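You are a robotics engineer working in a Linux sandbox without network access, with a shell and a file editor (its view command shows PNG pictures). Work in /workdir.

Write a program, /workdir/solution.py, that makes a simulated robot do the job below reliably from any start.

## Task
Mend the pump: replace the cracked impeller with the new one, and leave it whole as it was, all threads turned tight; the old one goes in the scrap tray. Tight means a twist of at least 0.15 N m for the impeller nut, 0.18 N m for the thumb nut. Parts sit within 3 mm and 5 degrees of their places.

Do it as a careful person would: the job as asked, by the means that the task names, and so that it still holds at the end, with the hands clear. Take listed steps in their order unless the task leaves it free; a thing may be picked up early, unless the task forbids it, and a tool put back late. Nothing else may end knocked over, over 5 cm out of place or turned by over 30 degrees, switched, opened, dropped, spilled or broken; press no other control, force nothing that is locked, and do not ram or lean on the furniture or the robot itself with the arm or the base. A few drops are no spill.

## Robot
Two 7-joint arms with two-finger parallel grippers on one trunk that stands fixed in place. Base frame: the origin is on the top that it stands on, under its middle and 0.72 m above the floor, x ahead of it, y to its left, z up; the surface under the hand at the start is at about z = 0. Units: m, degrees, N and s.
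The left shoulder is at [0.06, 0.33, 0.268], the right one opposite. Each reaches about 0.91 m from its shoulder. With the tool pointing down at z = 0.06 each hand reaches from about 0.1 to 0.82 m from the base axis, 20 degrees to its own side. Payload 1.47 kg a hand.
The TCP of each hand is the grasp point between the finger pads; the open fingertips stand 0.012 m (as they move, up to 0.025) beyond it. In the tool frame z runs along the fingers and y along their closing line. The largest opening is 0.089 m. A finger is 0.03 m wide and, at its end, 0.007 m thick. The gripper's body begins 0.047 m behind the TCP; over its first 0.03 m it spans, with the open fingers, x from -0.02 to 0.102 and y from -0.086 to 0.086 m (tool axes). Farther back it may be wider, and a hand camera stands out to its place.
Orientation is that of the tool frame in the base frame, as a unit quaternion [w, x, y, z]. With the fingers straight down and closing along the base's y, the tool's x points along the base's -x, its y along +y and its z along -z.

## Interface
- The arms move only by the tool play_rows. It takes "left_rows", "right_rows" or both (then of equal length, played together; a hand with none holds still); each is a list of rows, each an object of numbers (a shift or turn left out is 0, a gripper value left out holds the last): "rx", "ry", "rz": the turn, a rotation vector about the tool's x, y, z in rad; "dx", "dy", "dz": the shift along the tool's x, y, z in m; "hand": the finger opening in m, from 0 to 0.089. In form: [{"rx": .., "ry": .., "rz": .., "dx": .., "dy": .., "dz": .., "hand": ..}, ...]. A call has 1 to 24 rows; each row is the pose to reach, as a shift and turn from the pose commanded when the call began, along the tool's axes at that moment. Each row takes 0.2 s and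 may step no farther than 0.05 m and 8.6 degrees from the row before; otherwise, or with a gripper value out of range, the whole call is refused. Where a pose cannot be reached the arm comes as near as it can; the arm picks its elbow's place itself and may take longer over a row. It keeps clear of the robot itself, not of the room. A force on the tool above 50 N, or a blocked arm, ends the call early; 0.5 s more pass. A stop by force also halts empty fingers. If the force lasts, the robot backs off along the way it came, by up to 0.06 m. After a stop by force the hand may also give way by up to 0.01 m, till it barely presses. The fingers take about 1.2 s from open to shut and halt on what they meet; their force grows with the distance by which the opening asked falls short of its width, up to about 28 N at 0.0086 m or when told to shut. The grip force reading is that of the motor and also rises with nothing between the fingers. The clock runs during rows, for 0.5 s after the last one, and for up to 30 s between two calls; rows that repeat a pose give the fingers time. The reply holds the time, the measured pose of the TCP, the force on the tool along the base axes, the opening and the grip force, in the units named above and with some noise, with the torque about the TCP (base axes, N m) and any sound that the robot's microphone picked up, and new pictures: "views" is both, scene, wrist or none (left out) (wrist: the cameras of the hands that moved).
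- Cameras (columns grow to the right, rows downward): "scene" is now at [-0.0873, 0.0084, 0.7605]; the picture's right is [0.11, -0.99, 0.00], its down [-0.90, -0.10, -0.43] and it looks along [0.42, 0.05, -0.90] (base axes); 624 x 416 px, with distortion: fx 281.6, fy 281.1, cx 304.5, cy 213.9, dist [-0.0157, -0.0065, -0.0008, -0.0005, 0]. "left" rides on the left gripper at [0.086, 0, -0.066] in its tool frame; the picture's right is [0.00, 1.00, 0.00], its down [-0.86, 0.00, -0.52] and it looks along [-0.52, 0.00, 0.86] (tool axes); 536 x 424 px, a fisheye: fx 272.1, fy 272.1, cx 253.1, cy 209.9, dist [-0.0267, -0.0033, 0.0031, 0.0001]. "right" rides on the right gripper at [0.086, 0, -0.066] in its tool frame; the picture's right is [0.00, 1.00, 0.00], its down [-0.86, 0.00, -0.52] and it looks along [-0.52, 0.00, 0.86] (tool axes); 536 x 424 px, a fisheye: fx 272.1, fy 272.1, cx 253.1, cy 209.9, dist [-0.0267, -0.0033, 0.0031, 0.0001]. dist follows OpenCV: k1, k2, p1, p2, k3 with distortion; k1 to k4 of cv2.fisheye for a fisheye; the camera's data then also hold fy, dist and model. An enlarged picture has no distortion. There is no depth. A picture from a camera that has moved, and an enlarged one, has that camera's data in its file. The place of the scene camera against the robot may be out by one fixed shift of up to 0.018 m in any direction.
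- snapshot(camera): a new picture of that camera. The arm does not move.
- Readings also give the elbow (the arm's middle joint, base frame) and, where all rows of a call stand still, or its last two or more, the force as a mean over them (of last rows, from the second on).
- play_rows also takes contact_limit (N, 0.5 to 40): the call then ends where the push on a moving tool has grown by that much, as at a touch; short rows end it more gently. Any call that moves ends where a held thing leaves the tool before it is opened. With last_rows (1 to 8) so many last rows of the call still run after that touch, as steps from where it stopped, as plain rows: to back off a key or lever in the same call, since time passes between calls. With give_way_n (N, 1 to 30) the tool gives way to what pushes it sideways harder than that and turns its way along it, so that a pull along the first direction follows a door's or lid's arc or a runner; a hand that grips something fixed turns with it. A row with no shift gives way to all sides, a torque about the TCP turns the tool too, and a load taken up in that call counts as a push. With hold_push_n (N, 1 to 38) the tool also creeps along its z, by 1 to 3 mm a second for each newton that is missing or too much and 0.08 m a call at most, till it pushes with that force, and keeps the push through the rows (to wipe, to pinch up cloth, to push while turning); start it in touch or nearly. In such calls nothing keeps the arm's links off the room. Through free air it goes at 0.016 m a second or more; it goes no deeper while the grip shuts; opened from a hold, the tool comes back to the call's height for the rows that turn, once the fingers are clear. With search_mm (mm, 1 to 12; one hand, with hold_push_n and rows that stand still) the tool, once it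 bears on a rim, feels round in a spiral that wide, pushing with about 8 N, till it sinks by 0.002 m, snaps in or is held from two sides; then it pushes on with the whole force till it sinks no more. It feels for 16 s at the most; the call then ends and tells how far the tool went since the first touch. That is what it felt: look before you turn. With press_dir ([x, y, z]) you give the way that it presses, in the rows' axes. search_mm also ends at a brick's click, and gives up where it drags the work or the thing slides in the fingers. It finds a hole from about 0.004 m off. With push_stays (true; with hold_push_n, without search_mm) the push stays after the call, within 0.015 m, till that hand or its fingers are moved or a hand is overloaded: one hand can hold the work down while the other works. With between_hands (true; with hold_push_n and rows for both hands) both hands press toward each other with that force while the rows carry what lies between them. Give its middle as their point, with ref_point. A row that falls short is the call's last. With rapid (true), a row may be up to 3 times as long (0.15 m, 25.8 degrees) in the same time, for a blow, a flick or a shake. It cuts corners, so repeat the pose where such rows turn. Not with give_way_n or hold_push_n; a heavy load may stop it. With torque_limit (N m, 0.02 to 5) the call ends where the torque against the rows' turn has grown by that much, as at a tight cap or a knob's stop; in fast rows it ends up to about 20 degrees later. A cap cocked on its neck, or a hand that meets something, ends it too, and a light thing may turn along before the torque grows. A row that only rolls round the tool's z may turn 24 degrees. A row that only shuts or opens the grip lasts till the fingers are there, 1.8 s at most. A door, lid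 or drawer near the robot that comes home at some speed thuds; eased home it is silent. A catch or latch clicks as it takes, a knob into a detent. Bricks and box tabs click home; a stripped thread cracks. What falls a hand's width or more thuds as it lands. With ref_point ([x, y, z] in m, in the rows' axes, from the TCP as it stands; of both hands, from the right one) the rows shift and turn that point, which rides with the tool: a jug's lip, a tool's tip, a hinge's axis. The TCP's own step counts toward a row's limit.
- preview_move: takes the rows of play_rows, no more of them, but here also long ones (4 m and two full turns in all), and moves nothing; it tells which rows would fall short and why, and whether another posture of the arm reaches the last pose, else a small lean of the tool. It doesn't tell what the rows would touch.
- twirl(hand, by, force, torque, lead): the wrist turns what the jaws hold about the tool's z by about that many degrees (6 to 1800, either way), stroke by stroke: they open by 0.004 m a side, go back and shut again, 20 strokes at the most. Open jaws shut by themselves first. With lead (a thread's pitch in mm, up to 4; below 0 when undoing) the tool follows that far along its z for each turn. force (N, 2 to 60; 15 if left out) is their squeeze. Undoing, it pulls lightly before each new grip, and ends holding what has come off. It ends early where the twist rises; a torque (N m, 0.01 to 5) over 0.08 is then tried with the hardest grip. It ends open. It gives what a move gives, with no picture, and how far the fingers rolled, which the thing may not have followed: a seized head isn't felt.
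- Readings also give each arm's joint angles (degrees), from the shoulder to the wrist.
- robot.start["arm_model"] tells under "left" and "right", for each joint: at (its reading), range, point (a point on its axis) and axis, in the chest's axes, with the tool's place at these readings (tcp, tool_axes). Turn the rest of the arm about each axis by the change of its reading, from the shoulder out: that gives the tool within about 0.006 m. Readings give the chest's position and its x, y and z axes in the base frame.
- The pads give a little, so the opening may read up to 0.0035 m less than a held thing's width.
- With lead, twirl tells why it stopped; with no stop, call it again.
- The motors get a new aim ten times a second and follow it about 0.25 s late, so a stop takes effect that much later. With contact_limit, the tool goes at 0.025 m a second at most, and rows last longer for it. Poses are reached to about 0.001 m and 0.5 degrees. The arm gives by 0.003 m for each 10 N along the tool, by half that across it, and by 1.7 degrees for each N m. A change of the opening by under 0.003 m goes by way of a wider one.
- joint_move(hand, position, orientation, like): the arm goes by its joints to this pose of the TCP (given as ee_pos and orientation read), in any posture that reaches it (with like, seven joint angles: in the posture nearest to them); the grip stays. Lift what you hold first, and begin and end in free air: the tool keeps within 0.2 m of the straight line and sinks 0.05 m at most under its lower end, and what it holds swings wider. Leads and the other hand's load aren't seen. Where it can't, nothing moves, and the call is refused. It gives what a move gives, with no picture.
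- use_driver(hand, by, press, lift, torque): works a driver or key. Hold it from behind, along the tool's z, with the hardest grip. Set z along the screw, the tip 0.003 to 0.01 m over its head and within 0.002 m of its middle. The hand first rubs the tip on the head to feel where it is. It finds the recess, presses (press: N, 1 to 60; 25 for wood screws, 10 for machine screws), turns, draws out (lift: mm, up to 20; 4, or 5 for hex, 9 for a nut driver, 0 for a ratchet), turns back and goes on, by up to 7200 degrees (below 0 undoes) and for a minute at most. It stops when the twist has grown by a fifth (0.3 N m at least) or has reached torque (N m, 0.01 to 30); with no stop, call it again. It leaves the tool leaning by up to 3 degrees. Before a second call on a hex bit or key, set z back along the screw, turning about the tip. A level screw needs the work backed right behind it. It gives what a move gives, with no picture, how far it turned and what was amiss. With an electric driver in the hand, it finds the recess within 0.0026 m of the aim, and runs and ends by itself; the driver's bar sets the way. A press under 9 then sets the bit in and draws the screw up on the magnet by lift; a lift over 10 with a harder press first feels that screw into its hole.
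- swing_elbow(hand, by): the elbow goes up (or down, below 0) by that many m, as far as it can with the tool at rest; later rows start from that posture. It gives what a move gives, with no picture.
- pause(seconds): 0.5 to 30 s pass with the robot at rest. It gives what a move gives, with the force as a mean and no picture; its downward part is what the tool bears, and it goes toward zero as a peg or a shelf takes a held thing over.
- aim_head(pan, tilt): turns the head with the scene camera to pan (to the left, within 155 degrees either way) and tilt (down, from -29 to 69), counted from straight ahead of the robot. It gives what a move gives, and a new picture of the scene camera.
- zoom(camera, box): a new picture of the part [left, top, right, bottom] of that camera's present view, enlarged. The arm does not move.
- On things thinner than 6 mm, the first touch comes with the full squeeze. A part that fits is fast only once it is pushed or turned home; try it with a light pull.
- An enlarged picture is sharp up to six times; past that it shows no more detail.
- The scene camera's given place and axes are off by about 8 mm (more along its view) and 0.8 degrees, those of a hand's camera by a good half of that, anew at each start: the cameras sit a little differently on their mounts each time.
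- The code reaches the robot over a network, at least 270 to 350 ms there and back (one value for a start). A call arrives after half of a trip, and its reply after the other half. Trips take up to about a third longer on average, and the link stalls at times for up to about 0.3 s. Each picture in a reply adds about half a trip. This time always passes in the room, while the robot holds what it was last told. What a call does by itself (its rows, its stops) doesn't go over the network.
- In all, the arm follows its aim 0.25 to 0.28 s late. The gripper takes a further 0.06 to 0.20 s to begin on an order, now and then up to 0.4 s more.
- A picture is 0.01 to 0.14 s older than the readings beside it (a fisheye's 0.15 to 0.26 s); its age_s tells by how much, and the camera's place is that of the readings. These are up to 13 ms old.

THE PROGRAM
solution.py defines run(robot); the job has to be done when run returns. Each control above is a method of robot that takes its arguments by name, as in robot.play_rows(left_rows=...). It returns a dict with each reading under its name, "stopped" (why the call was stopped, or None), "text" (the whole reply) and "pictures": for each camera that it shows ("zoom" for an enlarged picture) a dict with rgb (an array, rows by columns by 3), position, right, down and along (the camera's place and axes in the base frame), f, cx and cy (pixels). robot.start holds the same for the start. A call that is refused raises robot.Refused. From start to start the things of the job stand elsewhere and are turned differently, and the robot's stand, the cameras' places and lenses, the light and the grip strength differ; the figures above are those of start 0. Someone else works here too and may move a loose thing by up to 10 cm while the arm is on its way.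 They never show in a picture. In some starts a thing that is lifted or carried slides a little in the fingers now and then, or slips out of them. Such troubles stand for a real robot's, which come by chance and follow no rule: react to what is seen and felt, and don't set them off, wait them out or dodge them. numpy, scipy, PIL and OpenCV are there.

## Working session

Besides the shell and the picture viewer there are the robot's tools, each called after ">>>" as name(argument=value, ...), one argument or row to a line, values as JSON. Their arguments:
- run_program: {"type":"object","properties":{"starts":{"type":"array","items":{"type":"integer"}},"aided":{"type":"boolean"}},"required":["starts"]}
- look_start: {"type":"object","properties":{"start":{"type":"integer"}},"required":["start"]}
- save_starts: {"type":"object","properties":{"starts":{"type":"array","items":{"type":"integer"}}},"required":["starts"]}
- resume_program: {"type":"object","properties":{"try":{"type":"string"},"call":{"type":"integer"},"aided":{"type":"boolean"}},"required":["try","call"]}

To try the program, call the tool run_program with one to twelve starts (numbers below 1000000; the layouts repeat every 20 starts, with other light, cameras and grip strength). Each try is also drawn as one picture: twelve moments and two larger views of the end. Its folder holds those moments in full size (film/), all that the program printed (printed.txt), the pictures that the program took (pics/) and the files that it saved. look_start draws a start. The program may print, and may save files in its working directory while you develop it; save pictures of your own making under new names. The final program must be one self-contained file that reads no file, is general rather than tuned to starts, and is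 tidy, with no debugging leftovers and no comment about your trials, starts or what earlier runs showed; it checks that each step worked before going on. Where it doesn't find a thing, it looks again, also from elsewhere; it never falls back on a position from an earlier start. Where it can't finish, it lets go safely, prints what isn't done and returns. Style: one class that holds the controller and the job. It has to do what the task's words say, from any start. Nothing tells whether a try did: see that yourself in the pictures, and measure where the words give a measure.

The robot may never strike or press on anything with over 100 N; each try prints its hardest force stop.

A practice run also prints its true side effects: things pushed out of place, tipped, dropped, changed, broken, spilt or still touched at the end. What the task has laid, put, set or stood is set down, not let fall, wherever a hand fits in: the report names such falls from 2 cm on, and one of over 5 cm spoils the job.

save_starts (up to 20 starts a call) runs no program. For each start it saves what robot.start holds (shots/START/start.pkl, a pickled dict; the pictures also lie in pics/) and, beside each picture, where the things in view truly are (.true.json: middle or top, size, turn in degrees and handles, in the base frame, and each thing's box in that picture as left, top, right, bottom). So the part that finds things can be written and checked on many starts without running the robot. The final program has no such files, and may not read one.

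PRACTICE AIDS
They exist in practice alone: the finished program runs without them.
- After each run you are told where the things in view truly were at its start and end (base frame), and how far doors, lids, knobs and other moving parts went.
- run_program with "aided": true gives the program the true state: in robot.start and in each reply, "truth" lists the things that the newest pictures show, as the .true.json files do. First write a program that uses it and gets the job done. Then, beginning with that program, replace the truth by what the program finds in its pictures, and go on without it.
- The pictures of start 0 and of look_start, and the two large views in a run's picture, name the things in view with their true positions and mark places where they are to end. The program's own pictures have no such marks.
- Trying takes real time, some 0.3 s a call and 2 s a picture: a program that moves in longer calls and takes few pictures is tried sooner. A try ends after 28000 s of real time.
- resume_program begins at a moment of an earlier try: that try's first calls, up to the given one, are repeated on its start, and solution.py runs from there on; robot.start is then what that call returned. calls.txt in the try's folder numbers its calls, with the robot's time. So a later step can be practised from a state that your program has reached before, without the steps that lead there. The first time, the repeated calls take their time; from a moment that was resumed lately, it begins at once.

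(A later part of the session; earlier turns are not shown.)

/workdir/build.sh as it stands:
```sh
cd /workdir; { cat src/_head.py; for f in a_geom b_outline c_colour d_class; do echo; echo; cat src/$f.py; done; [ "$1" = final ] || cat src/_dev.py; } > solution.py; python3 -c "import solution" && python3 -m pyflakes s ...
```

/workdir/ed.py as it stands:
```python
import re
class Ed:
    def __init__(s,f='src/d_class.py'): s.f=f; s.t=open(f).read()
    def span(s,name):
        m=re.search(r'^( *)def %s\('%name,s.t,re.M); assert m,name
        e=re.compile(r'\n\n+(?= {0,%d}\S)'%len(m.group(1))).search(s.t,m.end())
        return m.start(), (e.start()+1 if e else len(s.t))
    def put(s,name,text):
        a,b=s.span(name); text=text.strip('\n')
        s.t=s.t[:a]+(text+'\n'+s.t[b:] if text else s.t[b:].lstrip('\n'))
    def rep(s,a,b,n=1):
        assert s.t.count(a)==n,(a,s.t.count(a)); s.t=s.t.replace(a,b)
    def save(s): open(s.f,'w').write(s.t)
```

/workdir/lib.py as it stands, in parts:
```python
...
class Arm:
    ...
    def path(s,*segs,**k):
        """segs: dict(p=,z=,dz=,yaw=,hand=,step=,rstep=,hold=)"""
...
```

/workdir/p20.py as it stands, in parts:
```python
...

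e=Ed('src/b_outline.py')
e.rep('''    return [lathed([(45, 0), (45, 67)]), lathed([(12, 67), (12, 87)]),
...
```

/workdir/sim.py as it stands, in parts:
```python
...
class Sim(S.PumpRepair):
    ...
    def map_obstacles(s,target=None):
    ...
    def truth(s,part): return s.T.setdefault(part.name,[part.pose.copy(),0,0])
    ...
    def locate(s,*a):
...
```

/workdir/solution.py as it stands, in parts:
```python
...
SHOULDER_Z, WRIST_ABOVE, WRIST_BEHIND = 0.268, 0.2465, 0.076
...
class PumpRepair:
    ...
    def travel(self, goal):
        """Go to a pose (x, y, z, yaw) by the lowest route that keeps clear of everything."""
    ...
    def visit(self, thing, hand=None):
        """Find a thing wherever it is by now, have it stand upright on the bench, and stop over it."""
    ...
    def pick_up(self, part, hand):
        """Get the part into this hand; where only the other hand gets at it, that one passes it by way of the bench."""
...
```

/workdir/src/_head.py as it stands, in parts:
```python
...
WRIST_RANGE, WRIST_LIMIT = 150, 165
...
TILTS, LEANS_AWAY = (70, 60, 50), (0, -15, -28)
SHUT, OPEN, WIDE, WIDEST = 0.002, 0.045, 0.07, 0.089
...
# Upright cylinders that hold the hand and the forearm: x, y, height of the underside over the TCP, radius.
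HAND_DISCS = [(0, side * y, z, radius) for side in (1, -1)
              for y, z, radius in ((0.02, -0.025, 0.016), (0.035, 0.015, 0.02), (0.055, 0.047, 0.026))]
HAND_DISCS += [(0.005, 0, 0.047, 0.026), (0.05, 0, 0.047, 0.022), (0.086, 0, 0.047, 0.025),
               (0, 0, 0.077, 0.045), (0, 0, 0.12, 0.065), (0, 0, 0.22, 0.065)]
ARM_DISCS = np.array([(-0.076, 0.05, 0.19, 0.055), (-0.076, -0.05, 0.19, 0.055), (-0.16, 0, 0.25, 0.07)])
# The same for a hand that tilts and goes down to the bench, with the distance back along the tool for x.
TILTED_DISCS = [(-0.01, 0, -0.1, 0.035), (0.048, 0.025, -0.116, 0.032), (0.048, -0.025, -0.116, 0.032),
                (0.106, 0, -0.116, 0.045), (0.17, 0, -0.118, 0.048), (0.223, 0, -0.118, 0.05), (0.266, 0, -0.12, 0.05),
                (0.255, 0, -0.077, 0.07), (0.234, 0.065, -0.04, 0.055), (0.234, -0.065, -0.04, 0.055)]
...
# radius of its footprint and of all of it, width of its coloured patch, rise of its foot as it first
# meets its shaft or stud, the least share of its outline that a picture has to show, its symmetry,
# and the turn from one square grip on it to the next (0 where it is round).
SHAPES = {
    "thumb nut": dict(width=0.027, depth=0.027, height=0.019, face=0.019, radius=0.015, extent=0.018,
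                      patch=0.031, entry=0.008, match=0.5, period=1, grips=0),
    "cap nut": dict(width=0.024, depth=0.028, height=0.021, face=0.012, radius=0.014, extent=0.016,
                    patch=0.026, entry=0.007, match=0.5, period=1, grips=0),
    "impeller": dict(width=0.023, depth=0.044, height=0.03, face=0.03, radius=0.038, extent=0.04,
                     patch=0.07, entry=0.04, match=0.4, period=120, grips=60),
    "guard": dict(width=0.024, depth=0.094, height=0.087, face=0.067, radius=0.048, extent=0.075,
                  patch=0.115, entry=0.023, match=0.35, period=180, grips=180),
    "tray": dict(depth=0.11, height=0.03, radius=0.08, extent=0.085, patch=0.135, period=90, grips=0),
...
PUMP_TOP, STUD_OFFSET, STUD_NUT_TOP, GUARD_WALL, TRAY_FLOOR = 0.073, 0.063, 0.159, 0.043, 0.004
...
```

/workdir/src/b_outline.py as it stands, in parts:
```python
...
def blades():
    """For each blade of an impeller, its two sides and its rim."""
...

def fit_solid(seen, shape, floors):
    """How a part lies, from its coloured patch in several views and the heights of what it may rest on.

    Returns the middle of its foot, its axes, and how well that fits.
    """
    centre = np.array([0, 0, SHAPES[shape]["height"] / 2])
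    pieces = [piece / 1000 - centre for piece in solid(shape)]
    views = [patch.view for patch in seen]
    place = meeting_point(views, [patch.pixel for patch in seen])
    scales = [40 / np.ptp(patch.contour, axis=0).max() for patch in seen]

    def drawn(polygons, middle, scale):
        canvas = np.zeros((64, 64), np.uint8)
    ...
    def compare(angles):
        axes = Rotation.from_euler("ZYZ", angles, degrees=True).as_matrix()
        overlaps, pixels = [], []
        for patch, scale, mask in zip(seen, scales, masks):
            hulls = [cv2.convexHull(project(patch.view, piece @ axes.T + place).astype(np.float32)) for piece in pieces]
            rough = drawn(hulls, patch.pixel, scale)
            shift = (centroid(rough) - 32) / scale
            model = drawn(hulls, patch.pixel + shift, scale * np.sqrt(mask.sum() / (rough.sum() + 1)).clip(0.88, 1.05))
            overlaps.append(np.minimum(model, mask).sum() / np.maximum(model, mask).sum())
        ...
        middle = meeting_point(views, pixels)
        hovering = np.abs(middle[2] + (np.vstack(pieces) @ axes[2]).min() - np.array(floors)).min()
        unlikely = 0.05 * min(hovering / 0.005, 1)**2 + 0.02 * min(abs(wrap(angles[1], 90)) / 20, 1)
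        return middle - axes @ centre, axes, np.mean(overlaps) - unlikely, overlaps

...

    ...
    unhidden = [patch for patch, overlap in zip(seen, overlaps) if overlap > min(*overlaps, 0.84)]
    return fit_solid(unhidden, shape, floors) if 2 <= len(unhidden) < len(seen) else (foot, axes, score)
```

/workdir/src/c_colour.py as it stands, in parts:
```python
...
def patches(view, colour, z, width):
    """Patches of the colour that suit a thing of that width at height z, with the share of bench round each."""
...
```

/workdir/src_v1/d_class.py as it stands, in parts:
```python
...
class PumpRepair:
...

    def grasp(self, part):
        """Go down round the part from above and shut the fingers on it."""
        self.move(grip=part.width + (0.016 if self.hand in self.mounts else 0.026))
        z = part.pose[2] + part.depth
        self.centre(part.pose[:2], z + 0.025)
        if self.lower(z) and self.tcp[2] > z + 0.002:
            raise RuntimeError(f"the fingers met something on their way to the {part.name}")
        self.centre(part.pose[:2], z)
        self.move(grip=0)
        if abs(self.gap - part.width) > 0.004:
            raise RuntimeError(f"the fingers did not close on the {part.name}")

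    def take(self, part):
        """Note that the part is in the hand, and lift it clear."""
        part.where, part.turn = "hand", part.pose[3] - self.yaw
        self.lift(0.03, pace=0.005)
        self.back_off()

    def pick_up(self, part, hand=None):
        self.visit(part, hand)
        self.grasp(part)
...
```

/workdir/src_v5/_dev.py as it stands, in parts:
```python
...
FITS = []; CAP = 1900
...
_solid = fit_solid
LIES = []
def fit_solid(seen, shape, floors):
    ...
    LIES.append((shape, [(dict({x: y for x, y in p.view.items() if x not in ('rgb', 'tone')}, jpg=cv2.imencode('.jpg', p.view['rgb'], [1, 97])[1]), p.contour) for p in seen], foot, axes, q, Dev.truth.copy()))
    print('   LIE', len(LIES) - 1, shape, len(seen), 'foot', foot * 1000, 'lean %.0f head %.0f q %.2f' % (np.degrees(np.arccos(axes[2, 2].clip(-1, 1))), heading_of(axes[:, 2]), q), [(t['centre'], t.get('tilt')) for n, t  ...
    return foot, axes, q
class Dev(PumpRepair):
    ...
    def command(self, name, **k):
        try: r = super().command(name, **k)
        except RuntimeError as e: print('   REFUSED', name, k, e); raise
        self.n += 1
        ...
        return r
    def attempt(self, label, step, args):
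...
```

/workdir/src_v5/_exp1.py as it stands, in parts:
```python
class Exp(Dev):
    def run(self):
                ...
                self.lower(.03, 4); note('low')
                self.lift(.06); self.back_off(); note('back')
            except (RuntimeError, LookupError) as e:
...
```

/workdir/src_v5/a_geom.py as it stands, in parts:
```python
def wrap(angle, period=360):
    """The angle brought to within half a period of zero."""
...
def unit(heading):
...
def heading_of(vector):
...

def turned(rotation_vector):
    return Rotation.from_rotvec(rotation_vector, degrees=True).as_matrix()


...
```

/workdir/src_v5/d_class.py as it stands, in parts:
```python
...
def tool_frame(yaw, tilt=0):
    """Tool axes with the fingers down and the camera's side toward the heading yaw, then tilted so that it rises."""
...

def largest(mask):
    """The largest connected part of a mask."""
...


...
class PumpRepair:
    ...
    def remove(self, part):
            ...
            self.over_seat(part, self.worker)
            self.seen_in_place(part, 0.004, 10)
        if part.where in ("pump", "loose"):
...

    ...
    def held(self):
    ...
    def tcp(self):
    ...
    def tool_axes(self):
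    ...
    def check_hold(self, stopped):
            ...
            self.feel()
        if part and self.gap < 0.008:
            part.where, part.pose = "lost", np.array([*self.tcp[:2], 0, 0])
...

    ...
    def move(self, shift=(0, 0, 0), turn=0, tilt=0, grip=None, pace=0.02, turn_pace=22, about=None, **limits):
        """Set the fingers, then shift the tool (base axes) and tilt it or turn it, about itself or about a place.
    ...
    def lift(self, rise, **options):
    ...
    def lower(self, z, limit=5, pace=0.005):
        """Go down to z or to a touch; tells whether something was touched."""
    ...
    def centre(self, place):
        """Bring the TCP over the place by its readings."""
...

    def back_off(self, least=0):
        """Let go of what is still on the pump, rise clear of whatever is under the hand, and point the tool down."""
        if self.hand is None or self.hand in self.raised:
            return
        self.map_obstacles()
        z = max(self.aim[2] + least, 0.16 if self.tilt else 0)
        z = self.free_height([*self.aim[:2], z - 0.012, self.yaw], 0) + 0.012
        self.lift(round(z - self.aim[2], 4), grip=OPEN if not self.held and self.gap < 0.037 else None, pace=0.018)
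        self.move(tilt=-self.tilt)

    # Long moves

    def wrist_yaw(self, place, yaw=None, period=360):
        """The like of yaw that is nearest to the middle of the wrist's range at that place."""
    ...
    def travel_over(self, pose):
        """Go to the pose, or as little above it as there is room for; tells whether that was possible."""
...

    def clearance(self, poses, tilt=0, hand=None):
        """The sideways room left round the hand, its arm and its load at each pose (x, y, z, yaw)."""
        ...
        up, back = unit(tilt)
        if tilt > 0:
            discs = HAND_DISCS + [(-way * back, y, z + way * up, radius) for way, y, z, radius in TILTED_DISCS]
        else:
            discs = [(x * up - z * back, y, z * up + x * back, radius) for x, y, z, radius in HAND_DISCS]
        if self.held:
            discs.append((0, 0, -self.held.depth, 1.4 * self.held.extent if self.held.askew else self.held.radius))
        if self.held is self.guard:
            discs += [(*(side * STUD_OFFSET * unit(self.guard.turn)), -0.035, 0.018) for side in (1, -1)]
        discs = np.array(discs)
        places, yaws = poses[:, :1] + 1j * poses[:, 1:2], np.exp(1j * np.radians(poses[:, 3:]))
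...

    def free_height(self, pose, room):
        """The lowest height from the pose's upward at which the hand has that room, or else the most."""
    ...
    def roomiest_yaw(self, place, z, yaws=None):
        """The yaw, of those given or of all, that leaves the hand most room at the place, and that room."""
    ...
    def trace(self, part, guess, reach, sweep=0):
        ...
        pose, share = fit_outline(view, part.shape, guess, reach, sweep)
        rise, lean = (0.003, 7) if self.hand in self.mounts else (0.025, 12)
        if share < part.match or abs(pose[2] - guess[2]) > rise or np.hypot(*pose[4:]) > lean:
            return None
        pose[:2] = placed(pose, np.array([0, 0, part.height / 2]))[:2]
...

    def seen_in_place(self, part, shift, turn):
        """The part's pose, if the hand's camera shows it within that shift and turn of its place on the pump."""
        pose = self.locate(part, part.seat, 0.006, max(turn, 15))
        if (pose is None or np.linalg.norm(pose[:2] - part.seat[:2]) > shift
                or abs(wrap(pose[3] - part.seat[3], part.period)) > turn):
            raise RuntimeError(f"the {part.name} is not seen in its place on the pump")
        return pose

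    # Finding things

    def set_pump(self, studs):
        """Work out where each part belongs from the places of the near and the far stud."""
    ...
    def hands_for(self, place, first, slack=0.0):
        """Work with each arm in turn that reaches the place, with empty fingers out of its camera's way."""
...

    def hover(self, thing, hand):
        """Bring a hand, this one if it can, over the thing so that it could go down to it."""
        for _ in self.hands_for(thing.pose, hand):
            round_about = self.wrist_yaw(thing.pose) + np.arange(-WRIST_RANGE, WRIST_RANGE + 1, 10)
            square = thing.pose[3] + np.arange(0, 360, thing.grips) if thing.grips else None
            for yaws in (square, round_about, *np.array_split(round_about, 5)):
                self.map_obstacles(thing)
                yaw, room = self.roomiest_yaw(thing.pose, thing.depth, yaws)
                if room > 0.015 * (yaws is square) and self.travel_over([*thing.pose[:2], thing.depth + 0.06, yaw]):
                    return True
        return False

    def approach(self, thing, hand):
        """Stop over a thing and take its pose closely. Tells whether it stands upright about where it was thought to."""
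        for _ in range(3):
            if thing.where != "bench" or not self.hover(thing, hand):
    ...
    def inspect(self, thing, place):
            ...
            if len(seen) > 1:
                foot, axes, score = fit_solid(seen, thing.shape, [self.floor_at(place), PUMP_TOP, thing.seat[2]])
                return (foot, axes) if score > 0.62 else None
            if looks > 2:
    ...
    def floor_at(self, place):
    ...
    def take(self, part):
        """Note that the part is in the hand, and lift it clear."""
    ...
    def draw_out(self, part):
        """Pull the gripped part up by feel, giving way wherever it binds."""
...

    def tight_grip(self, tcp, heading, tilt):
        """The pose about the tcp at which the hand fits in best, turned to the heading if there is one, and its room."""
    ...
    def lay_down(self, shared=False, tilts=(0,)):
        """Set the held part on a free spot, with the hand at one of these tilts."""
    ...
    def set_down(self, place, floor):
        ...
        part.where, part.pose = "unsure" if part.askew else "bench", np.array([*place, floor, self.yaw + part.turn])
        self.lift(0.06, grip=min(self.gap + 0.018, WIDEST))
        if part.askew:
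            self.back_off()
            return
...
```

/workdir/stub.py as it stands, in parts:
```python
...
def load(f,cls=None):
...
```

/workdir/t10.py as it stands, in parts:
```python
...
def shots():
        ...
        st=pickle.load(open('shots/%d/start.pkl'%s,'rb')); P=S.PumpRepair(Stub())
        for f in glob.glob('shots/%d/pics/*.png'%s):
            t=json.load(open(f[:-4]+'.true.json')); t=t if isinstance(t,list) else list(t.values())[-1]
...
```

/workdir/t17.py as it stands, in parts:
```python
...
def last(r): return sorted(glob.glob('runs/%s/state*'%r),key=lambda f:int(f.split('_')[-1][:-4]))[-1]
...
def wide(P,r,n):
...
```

View /workdir/pics/m.png

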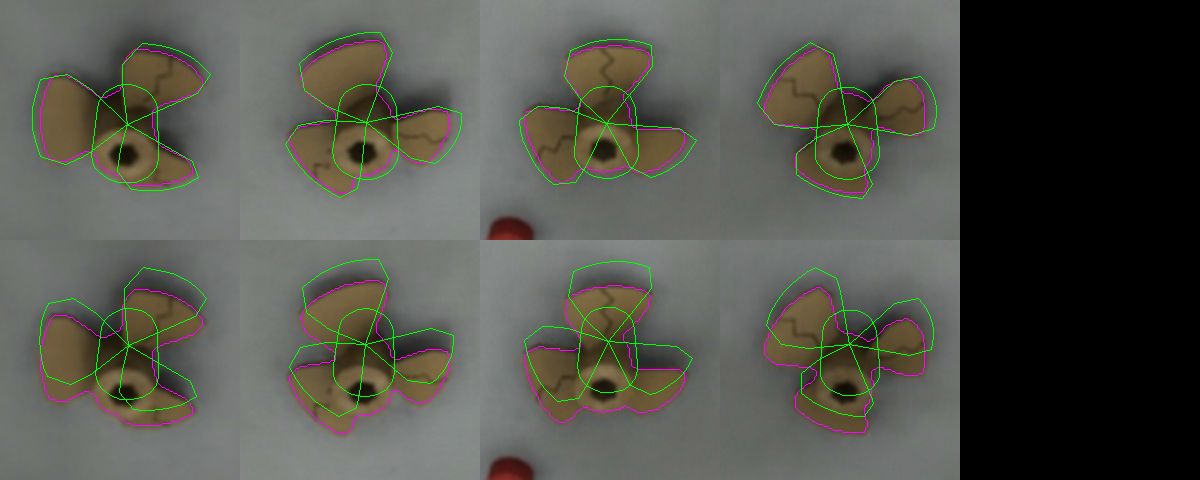

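```bash
cd /workdir && cat > p21.py <<'E'
from ed import Ed
e=Ed('src/b_outline.py')
e.rep('''def fit_solid(seen, shape, floors):
    """How a part lies, from its coloured patch in several views and the heights of what it may rest on.

    Returns the middle of its foot, its axes, and how well that fits.
''','''def fit_solid(seen, shape, floors, slack):
    """How a part lies, from its coloured patch in several views; within slack of a floor, it rests on that.

    Returns the middle of its foot, its axes, and how well that fits.
''')
e.rep('''        hovering = np.abs(middle[2] + (np.vstack(pieces) @ axes[2]).min() - np.array(floors)).min()
        unlikely = 0.05 * min(hovering / 0.005, 1)**2 + 0.02 * min(abs(wrap(angles[1], 90)) / 20, 1)
''','''        hovering = min(middle[2] + (np.vstack(pieces) @ axes[2]).min() - np.array(floors), key=abs)
        middle[2] -= hovering * (abs(hovering) < slack)
        unlikely = 0.05 * min((hovering / slack)**2, 1) + 0.02 * min(abs(wrap(angles[1], 90)) / 20, 1)
''')
e.rep("fit_solid(unhidden, shape, floors) if","fit_solid(unhidden, shape, floors, slack) if")
e.save()
e=Ed('src/_dev.py')
e.rep("def fit_solid(seen, shape, floors):\n    foot, axes, q = _solid(seen, shape, floors)","def fit_solid(seen, shape, *a):\n    foot, axes, q = _solid(seen, shape, *a)")
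e.rep("except RuntimeError as e: print('   REFUSED'","except LookupError as e: print('   REFUSED'")
e.save()

e=Ed('src/a_geom.py')
e.rep('''def turned(rotation_vector):''','''def lean_of(axis):
    return float(np.degrees(np.arccos(np.clip(axis[2], -1, 1))))


def turned(rotation_vector):''')
e.save()

e=Ed()
e.rep('''def largest(mask):''','''def straightened(pose, tilt):
    """The pose (x, y, z, yaw) of a hand that leans away, once it has swung its fingers in under its body."""
    return pose + np.array([*(0.13 * unit(max(-tilt, 0))[1] * unit(pose[3])), 0, 0])


def largest(mask):''')
e.rep("if part and self.gap < 0.008:","if part and self.gap < SHUT:")
e.put('back_off','''
    def back_off(self, least=0):
        """Let go of what is still on the pump, rise clear of whatever is under the hand, and point the tool down."""
        if self.hand is None or self.hand in self.raised:
            return
        self.map_obstacles()
        z = max(self.aim[2] + least, 0.16 if self.tilt else 0)
        pose = straightened(np.array([*self.aim[:2], z - 0.012, self.yaw]), self.tilt)
        z = self.free_height(pose, 0) + 0.012
        self.lift(round(z - self.aim[2], 4), grip=OPEN if not self.held and self.gap < 0.037 else None, pace=0.018)
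        self.move([*(pose[:2] - self.aim[:2]), 0], tilt=-self.tilt)
''')
e.rep('''    def clearance(self, poses, tilt=0, hand=None):''','''    def clearance(self, poses, tilt=0, hand=None, opening=OPEN):''')
e.rep('''        if tilt > 0:
            discs = HAND_DISCS + [(-way * back, y, z + way * up, radius) for way, y, z, radius in TILTED_DISCS]
        else:
            discs = [(x * up - z * back, y, z * up + x * back, radius) for x, y, z, radius in HAND_DISCS]
        if self.held:
            discs.append((0, 0, -self.held.depth, 1.4 * self.held.extent if self.held.askew else self.held.radius))
        if self.held is self.guard:
            discs += [(*(side * STUD_OFFSET * unit(self.guard.turn)), -0.035, 0.018) for side in (1, -1)]
''','''        discs = HAND_DISCS + [(0, side * (opening / 2 + y), z, radius)
                              for side in (1, -1) for y, z, radius in FINGER_DISCS]
        if tilt > 0:
            discs += [(-way * back, y, z + way * up, radius) for way, y, z, radius in TILTED_DISCS]
        else:
            discs = [(x * up - z * back, y, z * up + (x + radius) * back, radius) for x, y, z, radius in discs]
        part = self.held
        if part and part.askew:
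            discs += [(*(tool_frame(0, angle) @ part.middle - [0, 0, 1.1 * part.extent]), 1.1 * part.extent)
                      for angle in (0, tilt)]
        elif part:
            discs.append((0, 0, -part.depth, part.radius))
            if part is self.guard:
                discs += [(*(side * STUD_OFFSET * unit(part.turn)), -0.035, 0.018) for side in (1, -1)]
''')
e.rep('''        rise, lean = (0.003, 7) if self.hand in self.mounts else (0.025, 12)
        if share < part.match or abs(pose[2] - guess[2]) > rise or np.hypot(*pose[4:]) > lean:
''','''        sink, rise, lean = (part.sink, 0.007, 8) if self.hand in self.mounts else (0.025, 0.025, 12)
        if share < part.match or not -sink < pose[2] - guess[2] < rise or np.hypot(*pose[4:]) > lean:
''')
e.put('seen_in_place','''
    def seen_in_place(self, part, shift, turn):
        """The part's pose, if the hand's camera shows it within that shift and turn of its place on the pump."""
        for _ in range(3):
            pose = self.locate(part, part.seat, 0.006, max(turn, 15))
            if (pose is not None and np.linalg.norm(pose[:2] - part.seat[:2]) < shift
                    and abs(wrap(pose[3] - part.seat[3], part.period)) <= turn):
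                return pose
            self.travel_over([*self.aim, self.yaw - np.copysign(25, self.yaw - self.wrist_yaw(self.aim))])
        raise RuntimeError(f"the {part.name} is not seen in its place on the pump")
''')
e.put('hover','''
    def hover(self, thing, hand):
        """Bring a hand, this one if it can, over the thing so that it could go down to it."""
        for _ in self.hands_for(thing.pose, hand):
            round_about = self.wrist_yaw(thing.pose) + np.arange(-WRIST_RANGE, WRIST_RANGE + 1, 10)
            square = thing.pose[3] + np.arange(0, 360, thing.grips) if thing.grips else None
            for yaws in (square, round_about, *np.array_split(round_about, 5)):
                self.map_obstacles(thing)
                yaw, room = self.roomiest_yaw(thing.pose, thing.depth, yaws)
                # A hand with a load stands back, so that its camera sees past that.
                place = thing.pose[:2] - (0.035 if self.held else 0) * unit(yaw)
                if room > 0.015 * (yaws is square) and self.travel_over([*place, thing.depth + 0.06, yaw]):
                    return True
        return False
''')
e.rep('''                foot, axes, score = fit_solid(seen, thing.shape, [self.floor_at(place), PUMP_TOP, thing.seat[2]])
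''','''                foot, axes, score = fit_solid(seen, thing.shape, [self.floor_at(place), PUMP_TOP, thing.seat[2]],
                                              0.005 if self.hand in self.mounts else 0.025)
''')
e.put('grasp','''
    def grasp(self, part):
        """Go down round the upright part and shut the fingers on it."""
        part.askew = False
        turn = wrap(part.pose[3] - self.yaw, part.grips) if part.grips else 0
        self.move([*(part.pose[:2] - self.aim[:2]), 0], turn * (abs(turn) < 12), turn_pace=8,
                  grip=part.width + (0.016 if self.hand in self.mounts else 0.026))
        self.shut_on(part, part.pose[:3] + [0, 0, part.depth], 0.002)
        if abs(self.gap - part.width) > 0.004:
            raise RuntimeError(f"the fingers did not close squarely on the {part.name}")

    def shut_on(self, part, tcp, slack):
        """Feel down till the tool is within slack of that place, and shut the fingers."""
        if self.lower(tcp[2]) and self.tcp[2] > tcp[2] + slack:
            raise RuntimeError(f"the fingers met something on their way to the {part.name}")
        self.centre(tcp[:2])
        self.move(grip=0)
        if self.gap < SHUT:
            raise RuntimeError(f"the fingers did not close on the {part.name}")
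''')
e.put('tight_grip','''
    def askew_grips(self, part, foot, axis):
        """Ways to grip a part that lies askew, the best first: the pose, the hand's tilt and the fingers' opening."""
        lean = lean_of(axis)
        along, above, sides, opening, leeway = part.depth - 0.016, 0.016, [0], part.width + 0.018, 90
        if part.shape == "impeller" and lean > 60:
            along, above, opening = 0.0095, 0.005, WIDEST
        elif part is self.guard and lean > 120:
            along, above, sides, opening, leeway = 0.03, 0.008, [GUARD_WALL, -GUARD_WALL], 0.03, 25
        elif part is self.guard and lean > 40:
            along, leeway = 0.088, 12
        middle = foot + along * axis + [0, 0, above]
        middle[2] = max(middle[2], 0.028 + PUMP_TOP * (middle[2] > PUMP_TOP + 0.015 + 0.04 * (part is self.guard)))
        ways = np.array(list(itertools.product(self.wrist_yaw(middle) + np.arange(-WRIST_LIMIT, WRIST_LIMIT + 1, 3),
                                               np.linspace(-0.009, 0.009, 5), sides, (0, 0.006))))
        aside = np.abs(wrap(ways[:, 0] - heading_of(axis))) * (15 < lean < 165)
        across = np.minimum(aside, 180 - aside)
        poses = np.array([[*(middle + turned([0, 0, way[0]]) @ way[1:]), way[0]] for way in ways])
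        costs = 1e-5 * aside + 5e-5 * across + (across > leeway) + 0.3 * np.hypot(ways[:, 1], ways[:, 3])
        for spot in self.bad_spots:
            costs += 0.006 * (np.abs(poses - spot) < [0.006, 0.006, 0.01, 8]).all(1)
        grips = []
        for tilt in LEANS_AWAY:
            leaning = poses - [0, 0, 1e-4 * tilt, 0]
            rooms = self.clearance(leaning, tilt, opening=opening)
            merits = np.minimum(rooms, 0.006) + 0.01 * np.minimum(rooms, 0.03) + 1.5e-4 * tilt - costs
            for sector in np.array_split(np.arange(len(ways)), 6):
                best = sector[merits[sector].argmax()]
                grips.append((merits[best], leaning[best], tilt, opening))
        return [grip[1:] for grip in sorted(grips, key=lambda grip: -grip[0]) if grip[0] > -0.03]
''')
e.put('rescue','''
    def reach_for(self, part, foot, axis):
        """Bring a hand over a part that lies askew, ready for the best grip that it can get to; gives that pose."""
        for _ in self.hands_for(foot, self.worker):
            self.map_obstacles(part)
            for pose, tilt, opening in self.askew_grips(part, foot, axis):
                ready = straightened(pose + [0, 0, 0.03 + part.extent, 0], tilt)
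                if abs(ready[3] - self.wrist_yaw(ready)) < WRIST_LIMIT + 3 and self.travel_over(ready):
                    self.move([*(pose[:2] - self.aim[:2]), 0], tilt=tilt, grip=opening)
                    return pose
        raise RuntimeError(f"the {part.name} lies where no hand fits in")

    def rescue(self, part, foot, axes):
        """Pick up a part that lies askew or on the pump, and set it on the bench as upright as the wrist can."""
        axis, lean = axes[:, 2], lean_of(axes[:, 2])
        pose = self.reach_for(part, foot, axis)
        self.bad_spots.append(pose)
        self.shut_on(part, pose[:3], 0.006)
        self.bad_spots.pop()
        frame = tool_frame(self.yaw, self.tilt)
        part.askew, part.middle = lean > 15 or self.tilt != 0, (foot + part.height / 2 * axis - self.tcp) @ frame
        ahead, aside, down = axis @ frame
        part.pose = np.array([*foot, self.yaw - heading_of([ahead, aside]) if part.askew else heading_of(axes[:, 0])])
        self.draw_out(part)
        self.take(part)
        wanted = heading_of([-down, ahead]) % 360
        if self.hand != self.worker or abs(aside) > 0.5 or not (part.askew and wanted < 220):
            tilts = [0]
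        elif part.shape == "impeller" and wanted > 165:
            # On its way over, it comes to rest on its hub and two blades.
            tilts = [min(wanted - 131, TILTS[0])]
        else:
            tilts = np.unique(np.minimum(wanted, TILTS))
        self.lay_down(self.hand != self.worker, tilts)
''')
e.rep('''        self.lift(0.06, grip=min(self.gap + 0.018, WIDEST))
        if part.askew:
''','''        opening = min(self.gap + 0.018, WIDEST)
        if self.gap < 0.012:
            # One finger is inside the guard.
            self.move(-0.035 * self.tool_axes()[:, 2], grip=opening, pace=0.005, contact_limit=10)
        self.lift(0.06, grip=opening)
        if part.askew:
''')
e.save()
e=Ed('src/_head.py')
e.rep('''HAND_DISCS = [(0, side * y, z, radius) for side in (1, -1)
              for y, z, radius in ((0.02, -0.025, 0.016), (0.035, 0.015, 0.02), (0.055, 0.047, 0.026))]
HAND_DISCS += [(0.005, 0, 0.047, 0.026), (0.05, 0, 0.047, 0.022), (0.086, 0, 0.047, 0.025),
               (0, 0, 0.077, 0.045), (0, 0, 0.12, 0.065), (0, 0, 0.22, 0.065)]
''','''HAND_DISCS = [(0, 0.055, 0.047, 0.026), (0, -0.055, 0.047, 0.026), (0.005, 0, 0.047, 0.026), (0.05, 0, 0.047, 0.022),
              (0.086, 0, 0.047, 0.025), (0, 0, 0.077, 0.045), (0, 0, 0.12, 0.065), (0, 0, 0.22, 0.065)]
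''')
e.rep('''# The same for a hand that tilts''','''# The same for a finger, without x and with y counted from its pad.
FINGER_DISCS = [(-0.0025, -0.025, 0.016), (0.0125, 0.015, 0.02)]
# The same for a hand that tilts''')
e.rep('''the least share of its outline that a picture has to show, its symmetry,
# and the turn''','''the least share of its outline that a picture has to show and how much too low
# that may seem, its symmetry, and the turn''')
e.rep("entry=0.008, match=0.5,","entry=0.008, match=0.5, sink=0.0033,")
e.rep("entry=0.007, match=0.5,","entry=0.007, match=0.5, sink=0.005,")
e.rep("match=0.4,","match=0.4, sink=0.006,")
e.rep("match=0.35,","match=0.35, sink=0.007,")
e.save()
E
python3 p21.py; bash build.sh; cat sim.py
```

```text
1557 solution.py
# planning-only dry run of the whole job on saved maps, with made-up drops; args: p_slip seeds [pattern]
from stub import *
import glob,io,contextlib,collections,traceback,multiprocessing as mp
np.set_printoptions(precision=3,suppress=True)
class Sim(S.PumpRepair):
    p=0
    def map_obstacles(s,target=None):
        key=(target and target.name,int(s.bare.sum()),tuple((t.where in S.AT_REST and t.pose.tobytes()) for t in s.things)); C=s.__dict__.setdefault('C',{})
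        if key not in C:
            if len(C)>5: C.clear()
            super().map_obstacles(target); C[key]=s.heights,s.levels,s.room
        s.heights,s.levels,s.room=C[key]
    def truth(s,part): return s.T.setdefault(part.name,[part.pose.copy(),0,0])
    def swing_to(s,pose):
        a=s.aim.copy(); h=s.held; s.moves+=1
        assert abs(pose[3]-s.wrist_yaw(pose))<176,('wrist',pose)
        assert .2<np.linalg.norm(pose[:2]-s.base)<.71,('reach',pose)
        super().swing_to(pose)
        if h: s.zmax=max(s.zmax,pose[2])
        if h and s.rng.random()<s.p:
            s.drop(h,a[:2]+s.rng.random()*(pose[:2]-a[:2])); h.where,h.pose='lost',np.array([*s.aim[:2],0,0]); raise RuntimeError('slip')
    def drop(s,h,at):
        nut=hasattr(h,'pitch'); h.where='lost'; s.map_obstacles(h)
        for i in range(500):
            q=at+s.rng.normal(size=2)*((.04 if nut else .015)+i*.001); c=S.cells(*q); z=s.heights[c]
            if (z==0 or z==S.PUMP_TOP and s.rng.random()<.3) and s.room[(np.searchsorted(s.levels,z),*c)]>h.radius and np.linalg.norm(q)>.07: break
        lean=s.rng.choice([0,90,90,180] if h.shape=='thumb nut' else [0,90]) if nut else 0
        s.T[h.name]=[np.array([*q,z,s.rng.uniform(-180,180)]),lean,s.rng.uniform(-180,180)]; print('DROP',h.name,s.T[h.name])
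    def trace(s,part,guess,reach,sweep=0):
        if part.where in('hand','pump','loose'): return 0,0,np.array(guess,float)
        t,lean,_=s.truth(part)
        if lean==0 and np.abs(t[:2]-guess[:2]).max()<reach and abs(t[2]-guess[2])<.005: return 0,0,np.array([*t[:3],guess[3]+S.wrap(t[3]-guess[3],part.period)])
    def locate(s,*a):
        t=s.trace(*a); return t and t[2].copy()
    def tray_pose(s): return s.truth(s.tray)[0].copy()
    def hand_view(s): s.looks+=1; return None
    def candidates(s,v,t): return []
    def find(s,part):
        t,lean,head=s.truth(part); s.looks=0; mid=t[:3]+[0,0,part.height/2 if lean!=90 else part.radius]; s.inspect(part,mid)
        if s.looks<2: raise RuntimeError('not found (%d looks)'%s.looks)
        A=R.from_euler('ZYZ',[head,lean,t[3]-head],degrees=True).as_matrix(); return mid-A[:,2]*part.height/2,A
    def grasp(s,part,tcp=None,opening=None):
        s.robot.floor=-1; s.robot.w=part.width; super().grasp(part,tcp,opening); s.map_obstacles(part); c=s.clearance([*s.aim,s.yaw],s.tilt)[0]
        if c<-.006 and part is not s.old and part.where not in('pump','loose'): raise RuntimeError('touch %.3f'%c)
        t=s.truth(part); s.rel=t[2]-s.yaw
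    def set_down(s,place,floor):
        h=s.held; t=s.truth(h); s.robot.floor=floor+h.depth; lean=90*np.rint((t[1]-s.tilt)/90)
        s.T[h.name]=[np.array([*place,floor,s.yaw+h.turn]),lean,s.yaw+(0 if s.tilt else s.rel)]; print('set',h.name,s.hand,place,s.tilt); super().set_down(place,floor)
    def unscrew(s,nut):
        nut.stroke=s.turn_range(nut.seat[2]+nut.depth); s.strokes.append(int(np.ptp(nut.stroke))); s.move(turn=nut.stroke[1]-s.yaw); s.grasp(nut)
    def screw_on(s,nut): s.line_up(nut); nut.where='loose'
    slide_on=screw_on
def one(a):
    d,seed,p=a; st=sorted(glob.glob(d+'/state*')); P=load(st[min(3,len(st)-1)],Sim)
    if P.tray.pose is None or P.new.pose is None: return None
    P.T={}; P.p=p; P.rng=np.random.default_rng(seed); P.moves=P.zmax=0; P.strokes=[]; P.survey=P.calibrate=lambda:None; P.new.where='bench'
    for t in P.things: P.truth(t)
    o=io.StringIO()
    with contextlib.redirect_stdout(o):
        try: P.run()
        except Exception: print(traceback.format_exc())
    return d,seed,o.getvalue().strip().split('\n'),P.moves,P.zmax,P.strokes
if __name__=='__main__':
    cv2.setNumThreads(1); S.TRIES=12; p=float(sys.argv[1]); n=sys.argv[2]; D=sorted(sum([glob.glob('runs/'+x) for x in sys.argv[3:]],[]))
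    seeds=[int(n[1:])] if n[0]=='=' else None
    jobs=[(d,k,p) for i,d in enumerate(D) for k in (seeds or range(100*i,100*i+int(n)))]; ok=tot=drops=0
    for r in mp.Pool().imap(one,jobs):
        if not r: continue
        d,seed,L,m,z,st=r; good=L[-1]=='The pump is mended.'; ok+=good; tot+=1; drops+=sum(l.startswith('DROP') for l in L)
        tr=collections.Counter(l.split("': ")[1] for l in L if l.startswith('Trouble') and not l.endswith('slip'))
        if seeds: print('\n'.join(L))
        if not good or tr or not p: print(d[5:],seed,'OK' if good else 'FAIL '+L[-1][:45],m,'z%.2f'%z,st if not p else [l for l in L if l.startswith('DROP')][-1:],dict(tr))
    print(ok,'of',tot,'drops',drops)
```

```bash
cd /workdir && cat > p22.py <<'E'
from ed import Ed
e=Ed()
e.rep('''        middle = foot + along * axis + [0, 0, above]
        middle[2] = max(middle[2], 0.028 + PUMP_TOP * (middle[2] > PUMP_TOP + 0.015 + 0.04 * (part is self.guard)))
''','''        middle = foot + along * axis + [0, 0, above]
        middle[2] = max(middle[2], 0.028 + PUMP_TOP * (foot[2] + part.height / 2 * axis[2] > PUMP_TOP))
''')
e.rep("= 0.03, 0.008, [GUARD_WALL","= 0.026, 0.008, [GUARD_WALL")
e.rep('''        wanted = heading_of([-down, ahead]) % 360
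        if self.hand != self.worker or abs(aside) > 0.5 or not (part.askew and wanted < 220):
''','''        wanted = 90 + heading_of([ahead, down])
        if self.hand != self.worker or abs(aside) > 0.5 or not (part.askew and -35 < wanted < 220):
''')
e.save()
e=Ed('sim.py')
e.rep("def grasp(s,part,tcp=None,opening=None):","def shut_on(s,part,tcp,slack):")
e.rep("super().grasp(part,tcp,opening)","super().shut_on(part,tcp,slack)")
e.rep("if nut else 0\n","if nut else s.rng.choice([0,131,180] if h.shape=='impeller' else [0,57,90,149])\n")
e.rep("lean=90*np.rint((t[1]-s.tilt)/90)","x=t[1]-s.tilt+s.gt; lean=90*np.rint(x/90) if hasattr(h,'pitch') else (0 if x<80 else 131 if x<150 else 180) if h.shape=='impeller' else (0 if x<32 else 90 if x<120 else 149)")
e.rep("s.rel=t[2]-s.yaw","s.rel=t[2]-s.yaw; s.gt=s.tilt")
e.rep("C[key]=s.heights,s.levels,s.room","C[key]=s.heights,s.levels,s.room")
e.save()
E
python3 p22.py; bash build.sh; cat > all20.sh <<'E'
python3 sim.py $1 $2 '017_*' '016_start[25]' '016_start1[14]' '015_start[69]' '015_start1[69]'
E
time bash all20.sh 0 1 | cut -c1-200; timeout 450 bash all20.sh 0.06 2 | cut -c1-260
```

```text
1557 solution.py
015_start16 0 OK 61 z0.32 [300, 300, 300] {}
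015_start19 100 OK 53 z0.27 [300, 300, 300] {}
015_start6 200 OK 60 z0.27 [300, 300, 300] {}
015_start9 300 OK 45 z0.27 [300, 300, 300] {}
016_start11 400 OK 54 z0.32 [300, 300, 300] {}
016_start14 500 OK 65 z0.27 [210, 300, 300] {}
016_start2 600 OK 53 z0.27 [300, 300, 300] {}
016_start5 700 OK 51 z0.27 [300, 300, 300] {}
017_start0 800 OK 55 z0.30 [300, 300, 300] {}
017_start1 900 OK 53 z0.27 [300, 300, 300] {}
017_start10 1000 OK 57 z0.27 [300, 300, 300] {}
017_start12 1100 OK 49 z0.27 [300, 300, 300] {}
017_start13 1200 OK 58 z0.27 [300, 300, 300] {}
017_start15 1300 OK 68 z0.27 [300, 300, 300] {}
017_start17 1400 OK 56 z0.27 [100, 300, 300] {}
017_start18 1500 OK 55 z0.27 [300, 300, 300] {}
017_start3 1600 OK 50 z0.27 [300, 300, 300] {}
017_start4 1700 OK 51 z0.27 [300, 300, 300] {}
017_start7 1800 OK 54 z0.27 [300, 300, 300] {}
017_start8 1900 OK 48 z0.27 [300, 300, 300] {}
20 of 20 drops 0
017_start0 800 OK 497 z0.27 ['DROP guard [array([ 0.07 ,  0.21 ,  0.   , 52.779]), np.int64(57), -124.27603802724076]'] {'the new impeller does not stand where a hand can get at it': 5}
017_start15 1301 OK 94 z0.27 ['DROP guard [array([  0.305,  -0.059,   0.   , 145.948]), np.int64(0), -130.14961000145513]'] {'there is no free spot on the bench': 1}
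017_start18 1500 FAIL Not done: take off the near thumb nut; take o 127 z0.16 ['DROP near thumb nut [array([ 0.074,  0.045,  0.   , 73.762]), np.int64(90), 16.82896071219713]'] {'touch -0.019': 2, 'touch -0.017': 5, 'touch -0.025': 3, 'touch -0.026': 1}
017_start8 1901 FAIL Not done: fit the impeller nut; fit the guard 120 z0.22 ['DROP impeller nut [array([  0.167,   0.234,   0.   , -78.196]), np.int64(0), 127.7113439214719]'] {'touch -0.006': 3, 'touch -0.010': 3, 'touch -0.009': 3, 'touch -0.013': 2}
38 of 40 drops 63
real	1m33.965s
user	2m57.272s
sys	0m3.864s
```

```bash
cd /workdir && python3 - <<'E'
from ed import Ed
e=Ed('src/_dev.py')
e.rep("[(t['centre'], t.get('tilt')) for n, t in Dev.truth.items() if n.split()[-1] == shape.split()[-1]])","sorted([(t['centre'], t.get('tilt')) for n, t in Dev.truth.items() if n.split()[-1] == shape.split()[-1]], key=lambda t: np.linalg.norm(t[0] - foot))[:1])")
e.rep("    foot, axes, q = _solid(seen, shape, *a)\n","    foot, axes, q = _solid(seen, shape, *a)\n    if sys._getframe(1).f_code.co_name == 'fit_solid': return foot, axes, q\n")
e.save()
E
cat > src/_exp2.py <<'E'
class Exp(Dev):
    def toss(self, part):
        rng = self.rng
        self.pick_up(part, self.worker)
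        self.map_obstacles()
        for _ in range(300):
            tilt = rng.choice([0, 40, 70] if hasattr(part, 'pitch') else [40, 70, 80])
            p = self.aim[:2] + rng.uniform(-.1, 1.0) * (part.seat[:2] - self.aim[:2]) + rng.normal(size=2) * .015
            pose = np.array([*p, part.depth + rng.uniform(.05, .19), self.wrist_yaw(p) + rng.choice([-1, 1]) * rng.uniform(60, 150)])
            w = np.linalg.norm(p - WRIST_ABOVE * unit(tilt)[1] * unit(pose[3]) - self.base)
            if .28 < w < .56 and self.clearance(pose, tilt)[0] > .008: break
        else: raise RuntimeError('no toss pose')
        self.travel(pose); self.move(tilt=tilt)
        part.where, part.pose = 'lost', np.array([*p, 0, 0])
        print('TOSS', part.name, pose * [1000, 1000, 1000, 1], tilt)
        self.move(grip=.06); self.move(tilt=-tilt)
    def run(self):
        global TRIES
        self.rng = rng = np.random.default_rng(int(self.robot.start['pictures']['scene']['rgb'].sum()))
        for l, f, a in [("a", self.survey, ()), ("b", self.calibrate, ()), ('find the new', self.visit, (self.new,))] + [('take off', self.remove, (p,)) for p in (*self.thumb_nuts, self.guard, self.cap_nut)]:
            if not self.attempt(l, f, a): return
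        TRIES = 3
        parts = [self.guard, self.new, self.thumb_nuts[0], self.cap_nut, self.thumb_nuts[1]] * 3; gone = []
        for part in parts:
            if part.name in gone: continue
            if self.reading['time_s'] > 1400: break
            if not self.attempt('toss', self.toss, (part,)):
                self.attempt('lay', lambda: self.held and self.lay_down(), ()); continue
            t = self.reading['time_s']; n = self.n
            ok = self.attempt('recover ' + part.name, lambda: (self.held and self.lay_down(), self.visit(part)), ())
            print('RESULT', part.name, ok, int(self.reading['time_s'] - t), 'calls', n, self.n)
            if not ok: gone.append(part.name)
            if self.held: break
        self.attempt('clear', self.stand_clear, ())
def run(robot):
    out = sys.stdout; sys.stdout = open('log.txt', 'w', buffering=1)
    try: Exp(robot).run()
    except Exception: print(traceback.format_exc())
    finally:
        pickle.dump(FITS, open('fits.pkl', 'wb')); pickle.dump(LIES, open('lies.pkl', 'wb')); sys.stdout = out
        print([l.split()[-5] for l in open('log.txt') if l.startswith('RESULT')])
E
bash build.sh; cat src/_exp2.py >> solution.py; python3 -c "import solution"; python3 stub.py 2>&1 | tail -5 | cut -c1-200; df -h /workdir | tail -1; du -sh runs
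```

```text
1558 solution.py
                                                           ~~~~~~~~~~~^^^^^^^^^^^^^^^
  File "/workdir/solution.py", line 1519, in fit_solid
    foot, axes, q = _solid(seen, shape, *a)
                    ~~~~~~^^^^^^^^^^^^^^^^^
TypeError: fit_solid() missing 1 required positional argument: 'slack'
/dev/vda        252G  4.0G   78G   5% /
2.4G	runs
```

```bash
cd /workdir && cat > t21.py <<'E'
from t17 import *
import os
for d in sorted(glob.glob('runs/019_*'))+sorted(glob.glob('runs/017_*')):
    r=d[5:]; P=load(last(r),S.PumpRepair); P.map_obstacles(); n=int(r.split('start')[1])
    if P.tray.pose is None: continue
    errs=[]; false=[]
    for f in sorted(glob.glob(d+'/pics/*.png')):
        k=os.path.basename(f)[:-4]
        if 'zoom' in k or k.startswith('000'): continue
        v=wide(P,r,k)
        for p in S.patches(v,'orange',.025,.135):
            e=np.linalg.norm(p.place[:2]-P.tray.pose[:2])
            (errs if e<.08 else false).append(int(e*1000) if e<.08 else (k,p.place[:2].round(2).tolist(),round(p.on_bench,2)))
    print(r,errs,false[:3])
E
timeout 550 python3 t21.py | cut -c1-220
```

```text
019_start100 [19, 9, 8, 7, 9, 2, 0, 1] []
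019_start102 [6, 13, 5, 6, 6, 0, 6, 24, 18, 29] []
019_start105 [22, 39, 10, 14, 3, 0, 3] []
019_start106 [13, 14, 10, 14, 8, 11, 10, 5, 12, 6, 26, 23, 30, 24, 33, 22, 32, 3, 0, 4] [('346_left', [-3.58, -3.72], np.float64(0.16))]
019_start109 [4, 1, 9, 14, 5, 0, 5, 46] []
019_start111 [33, 39, 8, 12, 21, 41, 6, 0, 6, 22, 37, 21, 31, 11, 30, 21, 8, 30, 20, 17, 8, 32, 19, 11, 8, 29, 18, 15, 7, 29, 20, 14, 17, 9, 12, 15, 16, 24, 10, 17, 8, 23, 17, 15, 16, 23, 9, 16, 24, 7] []
019_start114 [14, 2, 8, 11, 1, 0, 2, 5, 5, 5, 6, 5, 5, 5, 5, 4, 5] []
019_start115 [17, 29, 9, 7, 4, 0, 0, 32, 3, 3, 10, 14, 18, 17, 16, 1, 10, 22, 8, 4, 1, 5, 9, 0, 2, 2, 10, 13, 17, 17, 16, 1, 10, 12, 8, 4, 1, 5, 9, 0, 2, 3, 10, 13, 17, 17, 15, 1, 10, 13, 8, 4, 1, 6, 9, 0, 3, 3, 10, 13, 
019_start116 [10, 23, 24, 2, 4, 2, 1, 2] [('230_left', [-3.19, -3.34], np.float64(0.0))]
019_start117 [20, 7, 6, 6, 7] []
019_start118 [34, 20, 5, 8, 1, 0, 1, 50] []
019_start119 [39, 8, 9, 6, 0, 7, 26] []
017_start0 [22, 12, 6, 6, 6, 4, 0, 5, 57, 18, 36, 24, 14, 58, 35] []
017_start1 [15, 9, 3, 11, 11, 4, 0, 4] []
017_start10 [53, 16, 14, 4, 0, 4, 15, 38] [('284_right', [0.27, 0.49], np.float64(0.97))]
017_start12 [61, 13, 27, 13, 15, 18, 15, 20, 3, 0, 3, 18, 12, 6, 3, 8, 13, 12, 47, 51, 39, 31, 31, 72, 28, 78] []
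017_start13 [8, 10, 6, 0, 6] []
017_start15 [19, 38, 19, 3, 7, 4, 2, 3, 0, 0, 0, 21, 0, 0, 19, 0, 0] [('164_left', [-2.52, 2.92], np.float64(0.02))]
017_start17 [11, 36, 21, 10, 13, 4, 0, 5] []
017_start18 [15, 14, 10, 15, 4, 0, 4] []
017_start3 [6, 11, 4, 8, 2, 0, 2] []
017_start4 [47, 10, 8, 7, 11, 3, 0, 3] []
017_start7 [21, 8, 6, 11, 3, 0, 4] []
017_start8 [22, 27, 10, 13, 3, 0, 3] []
```

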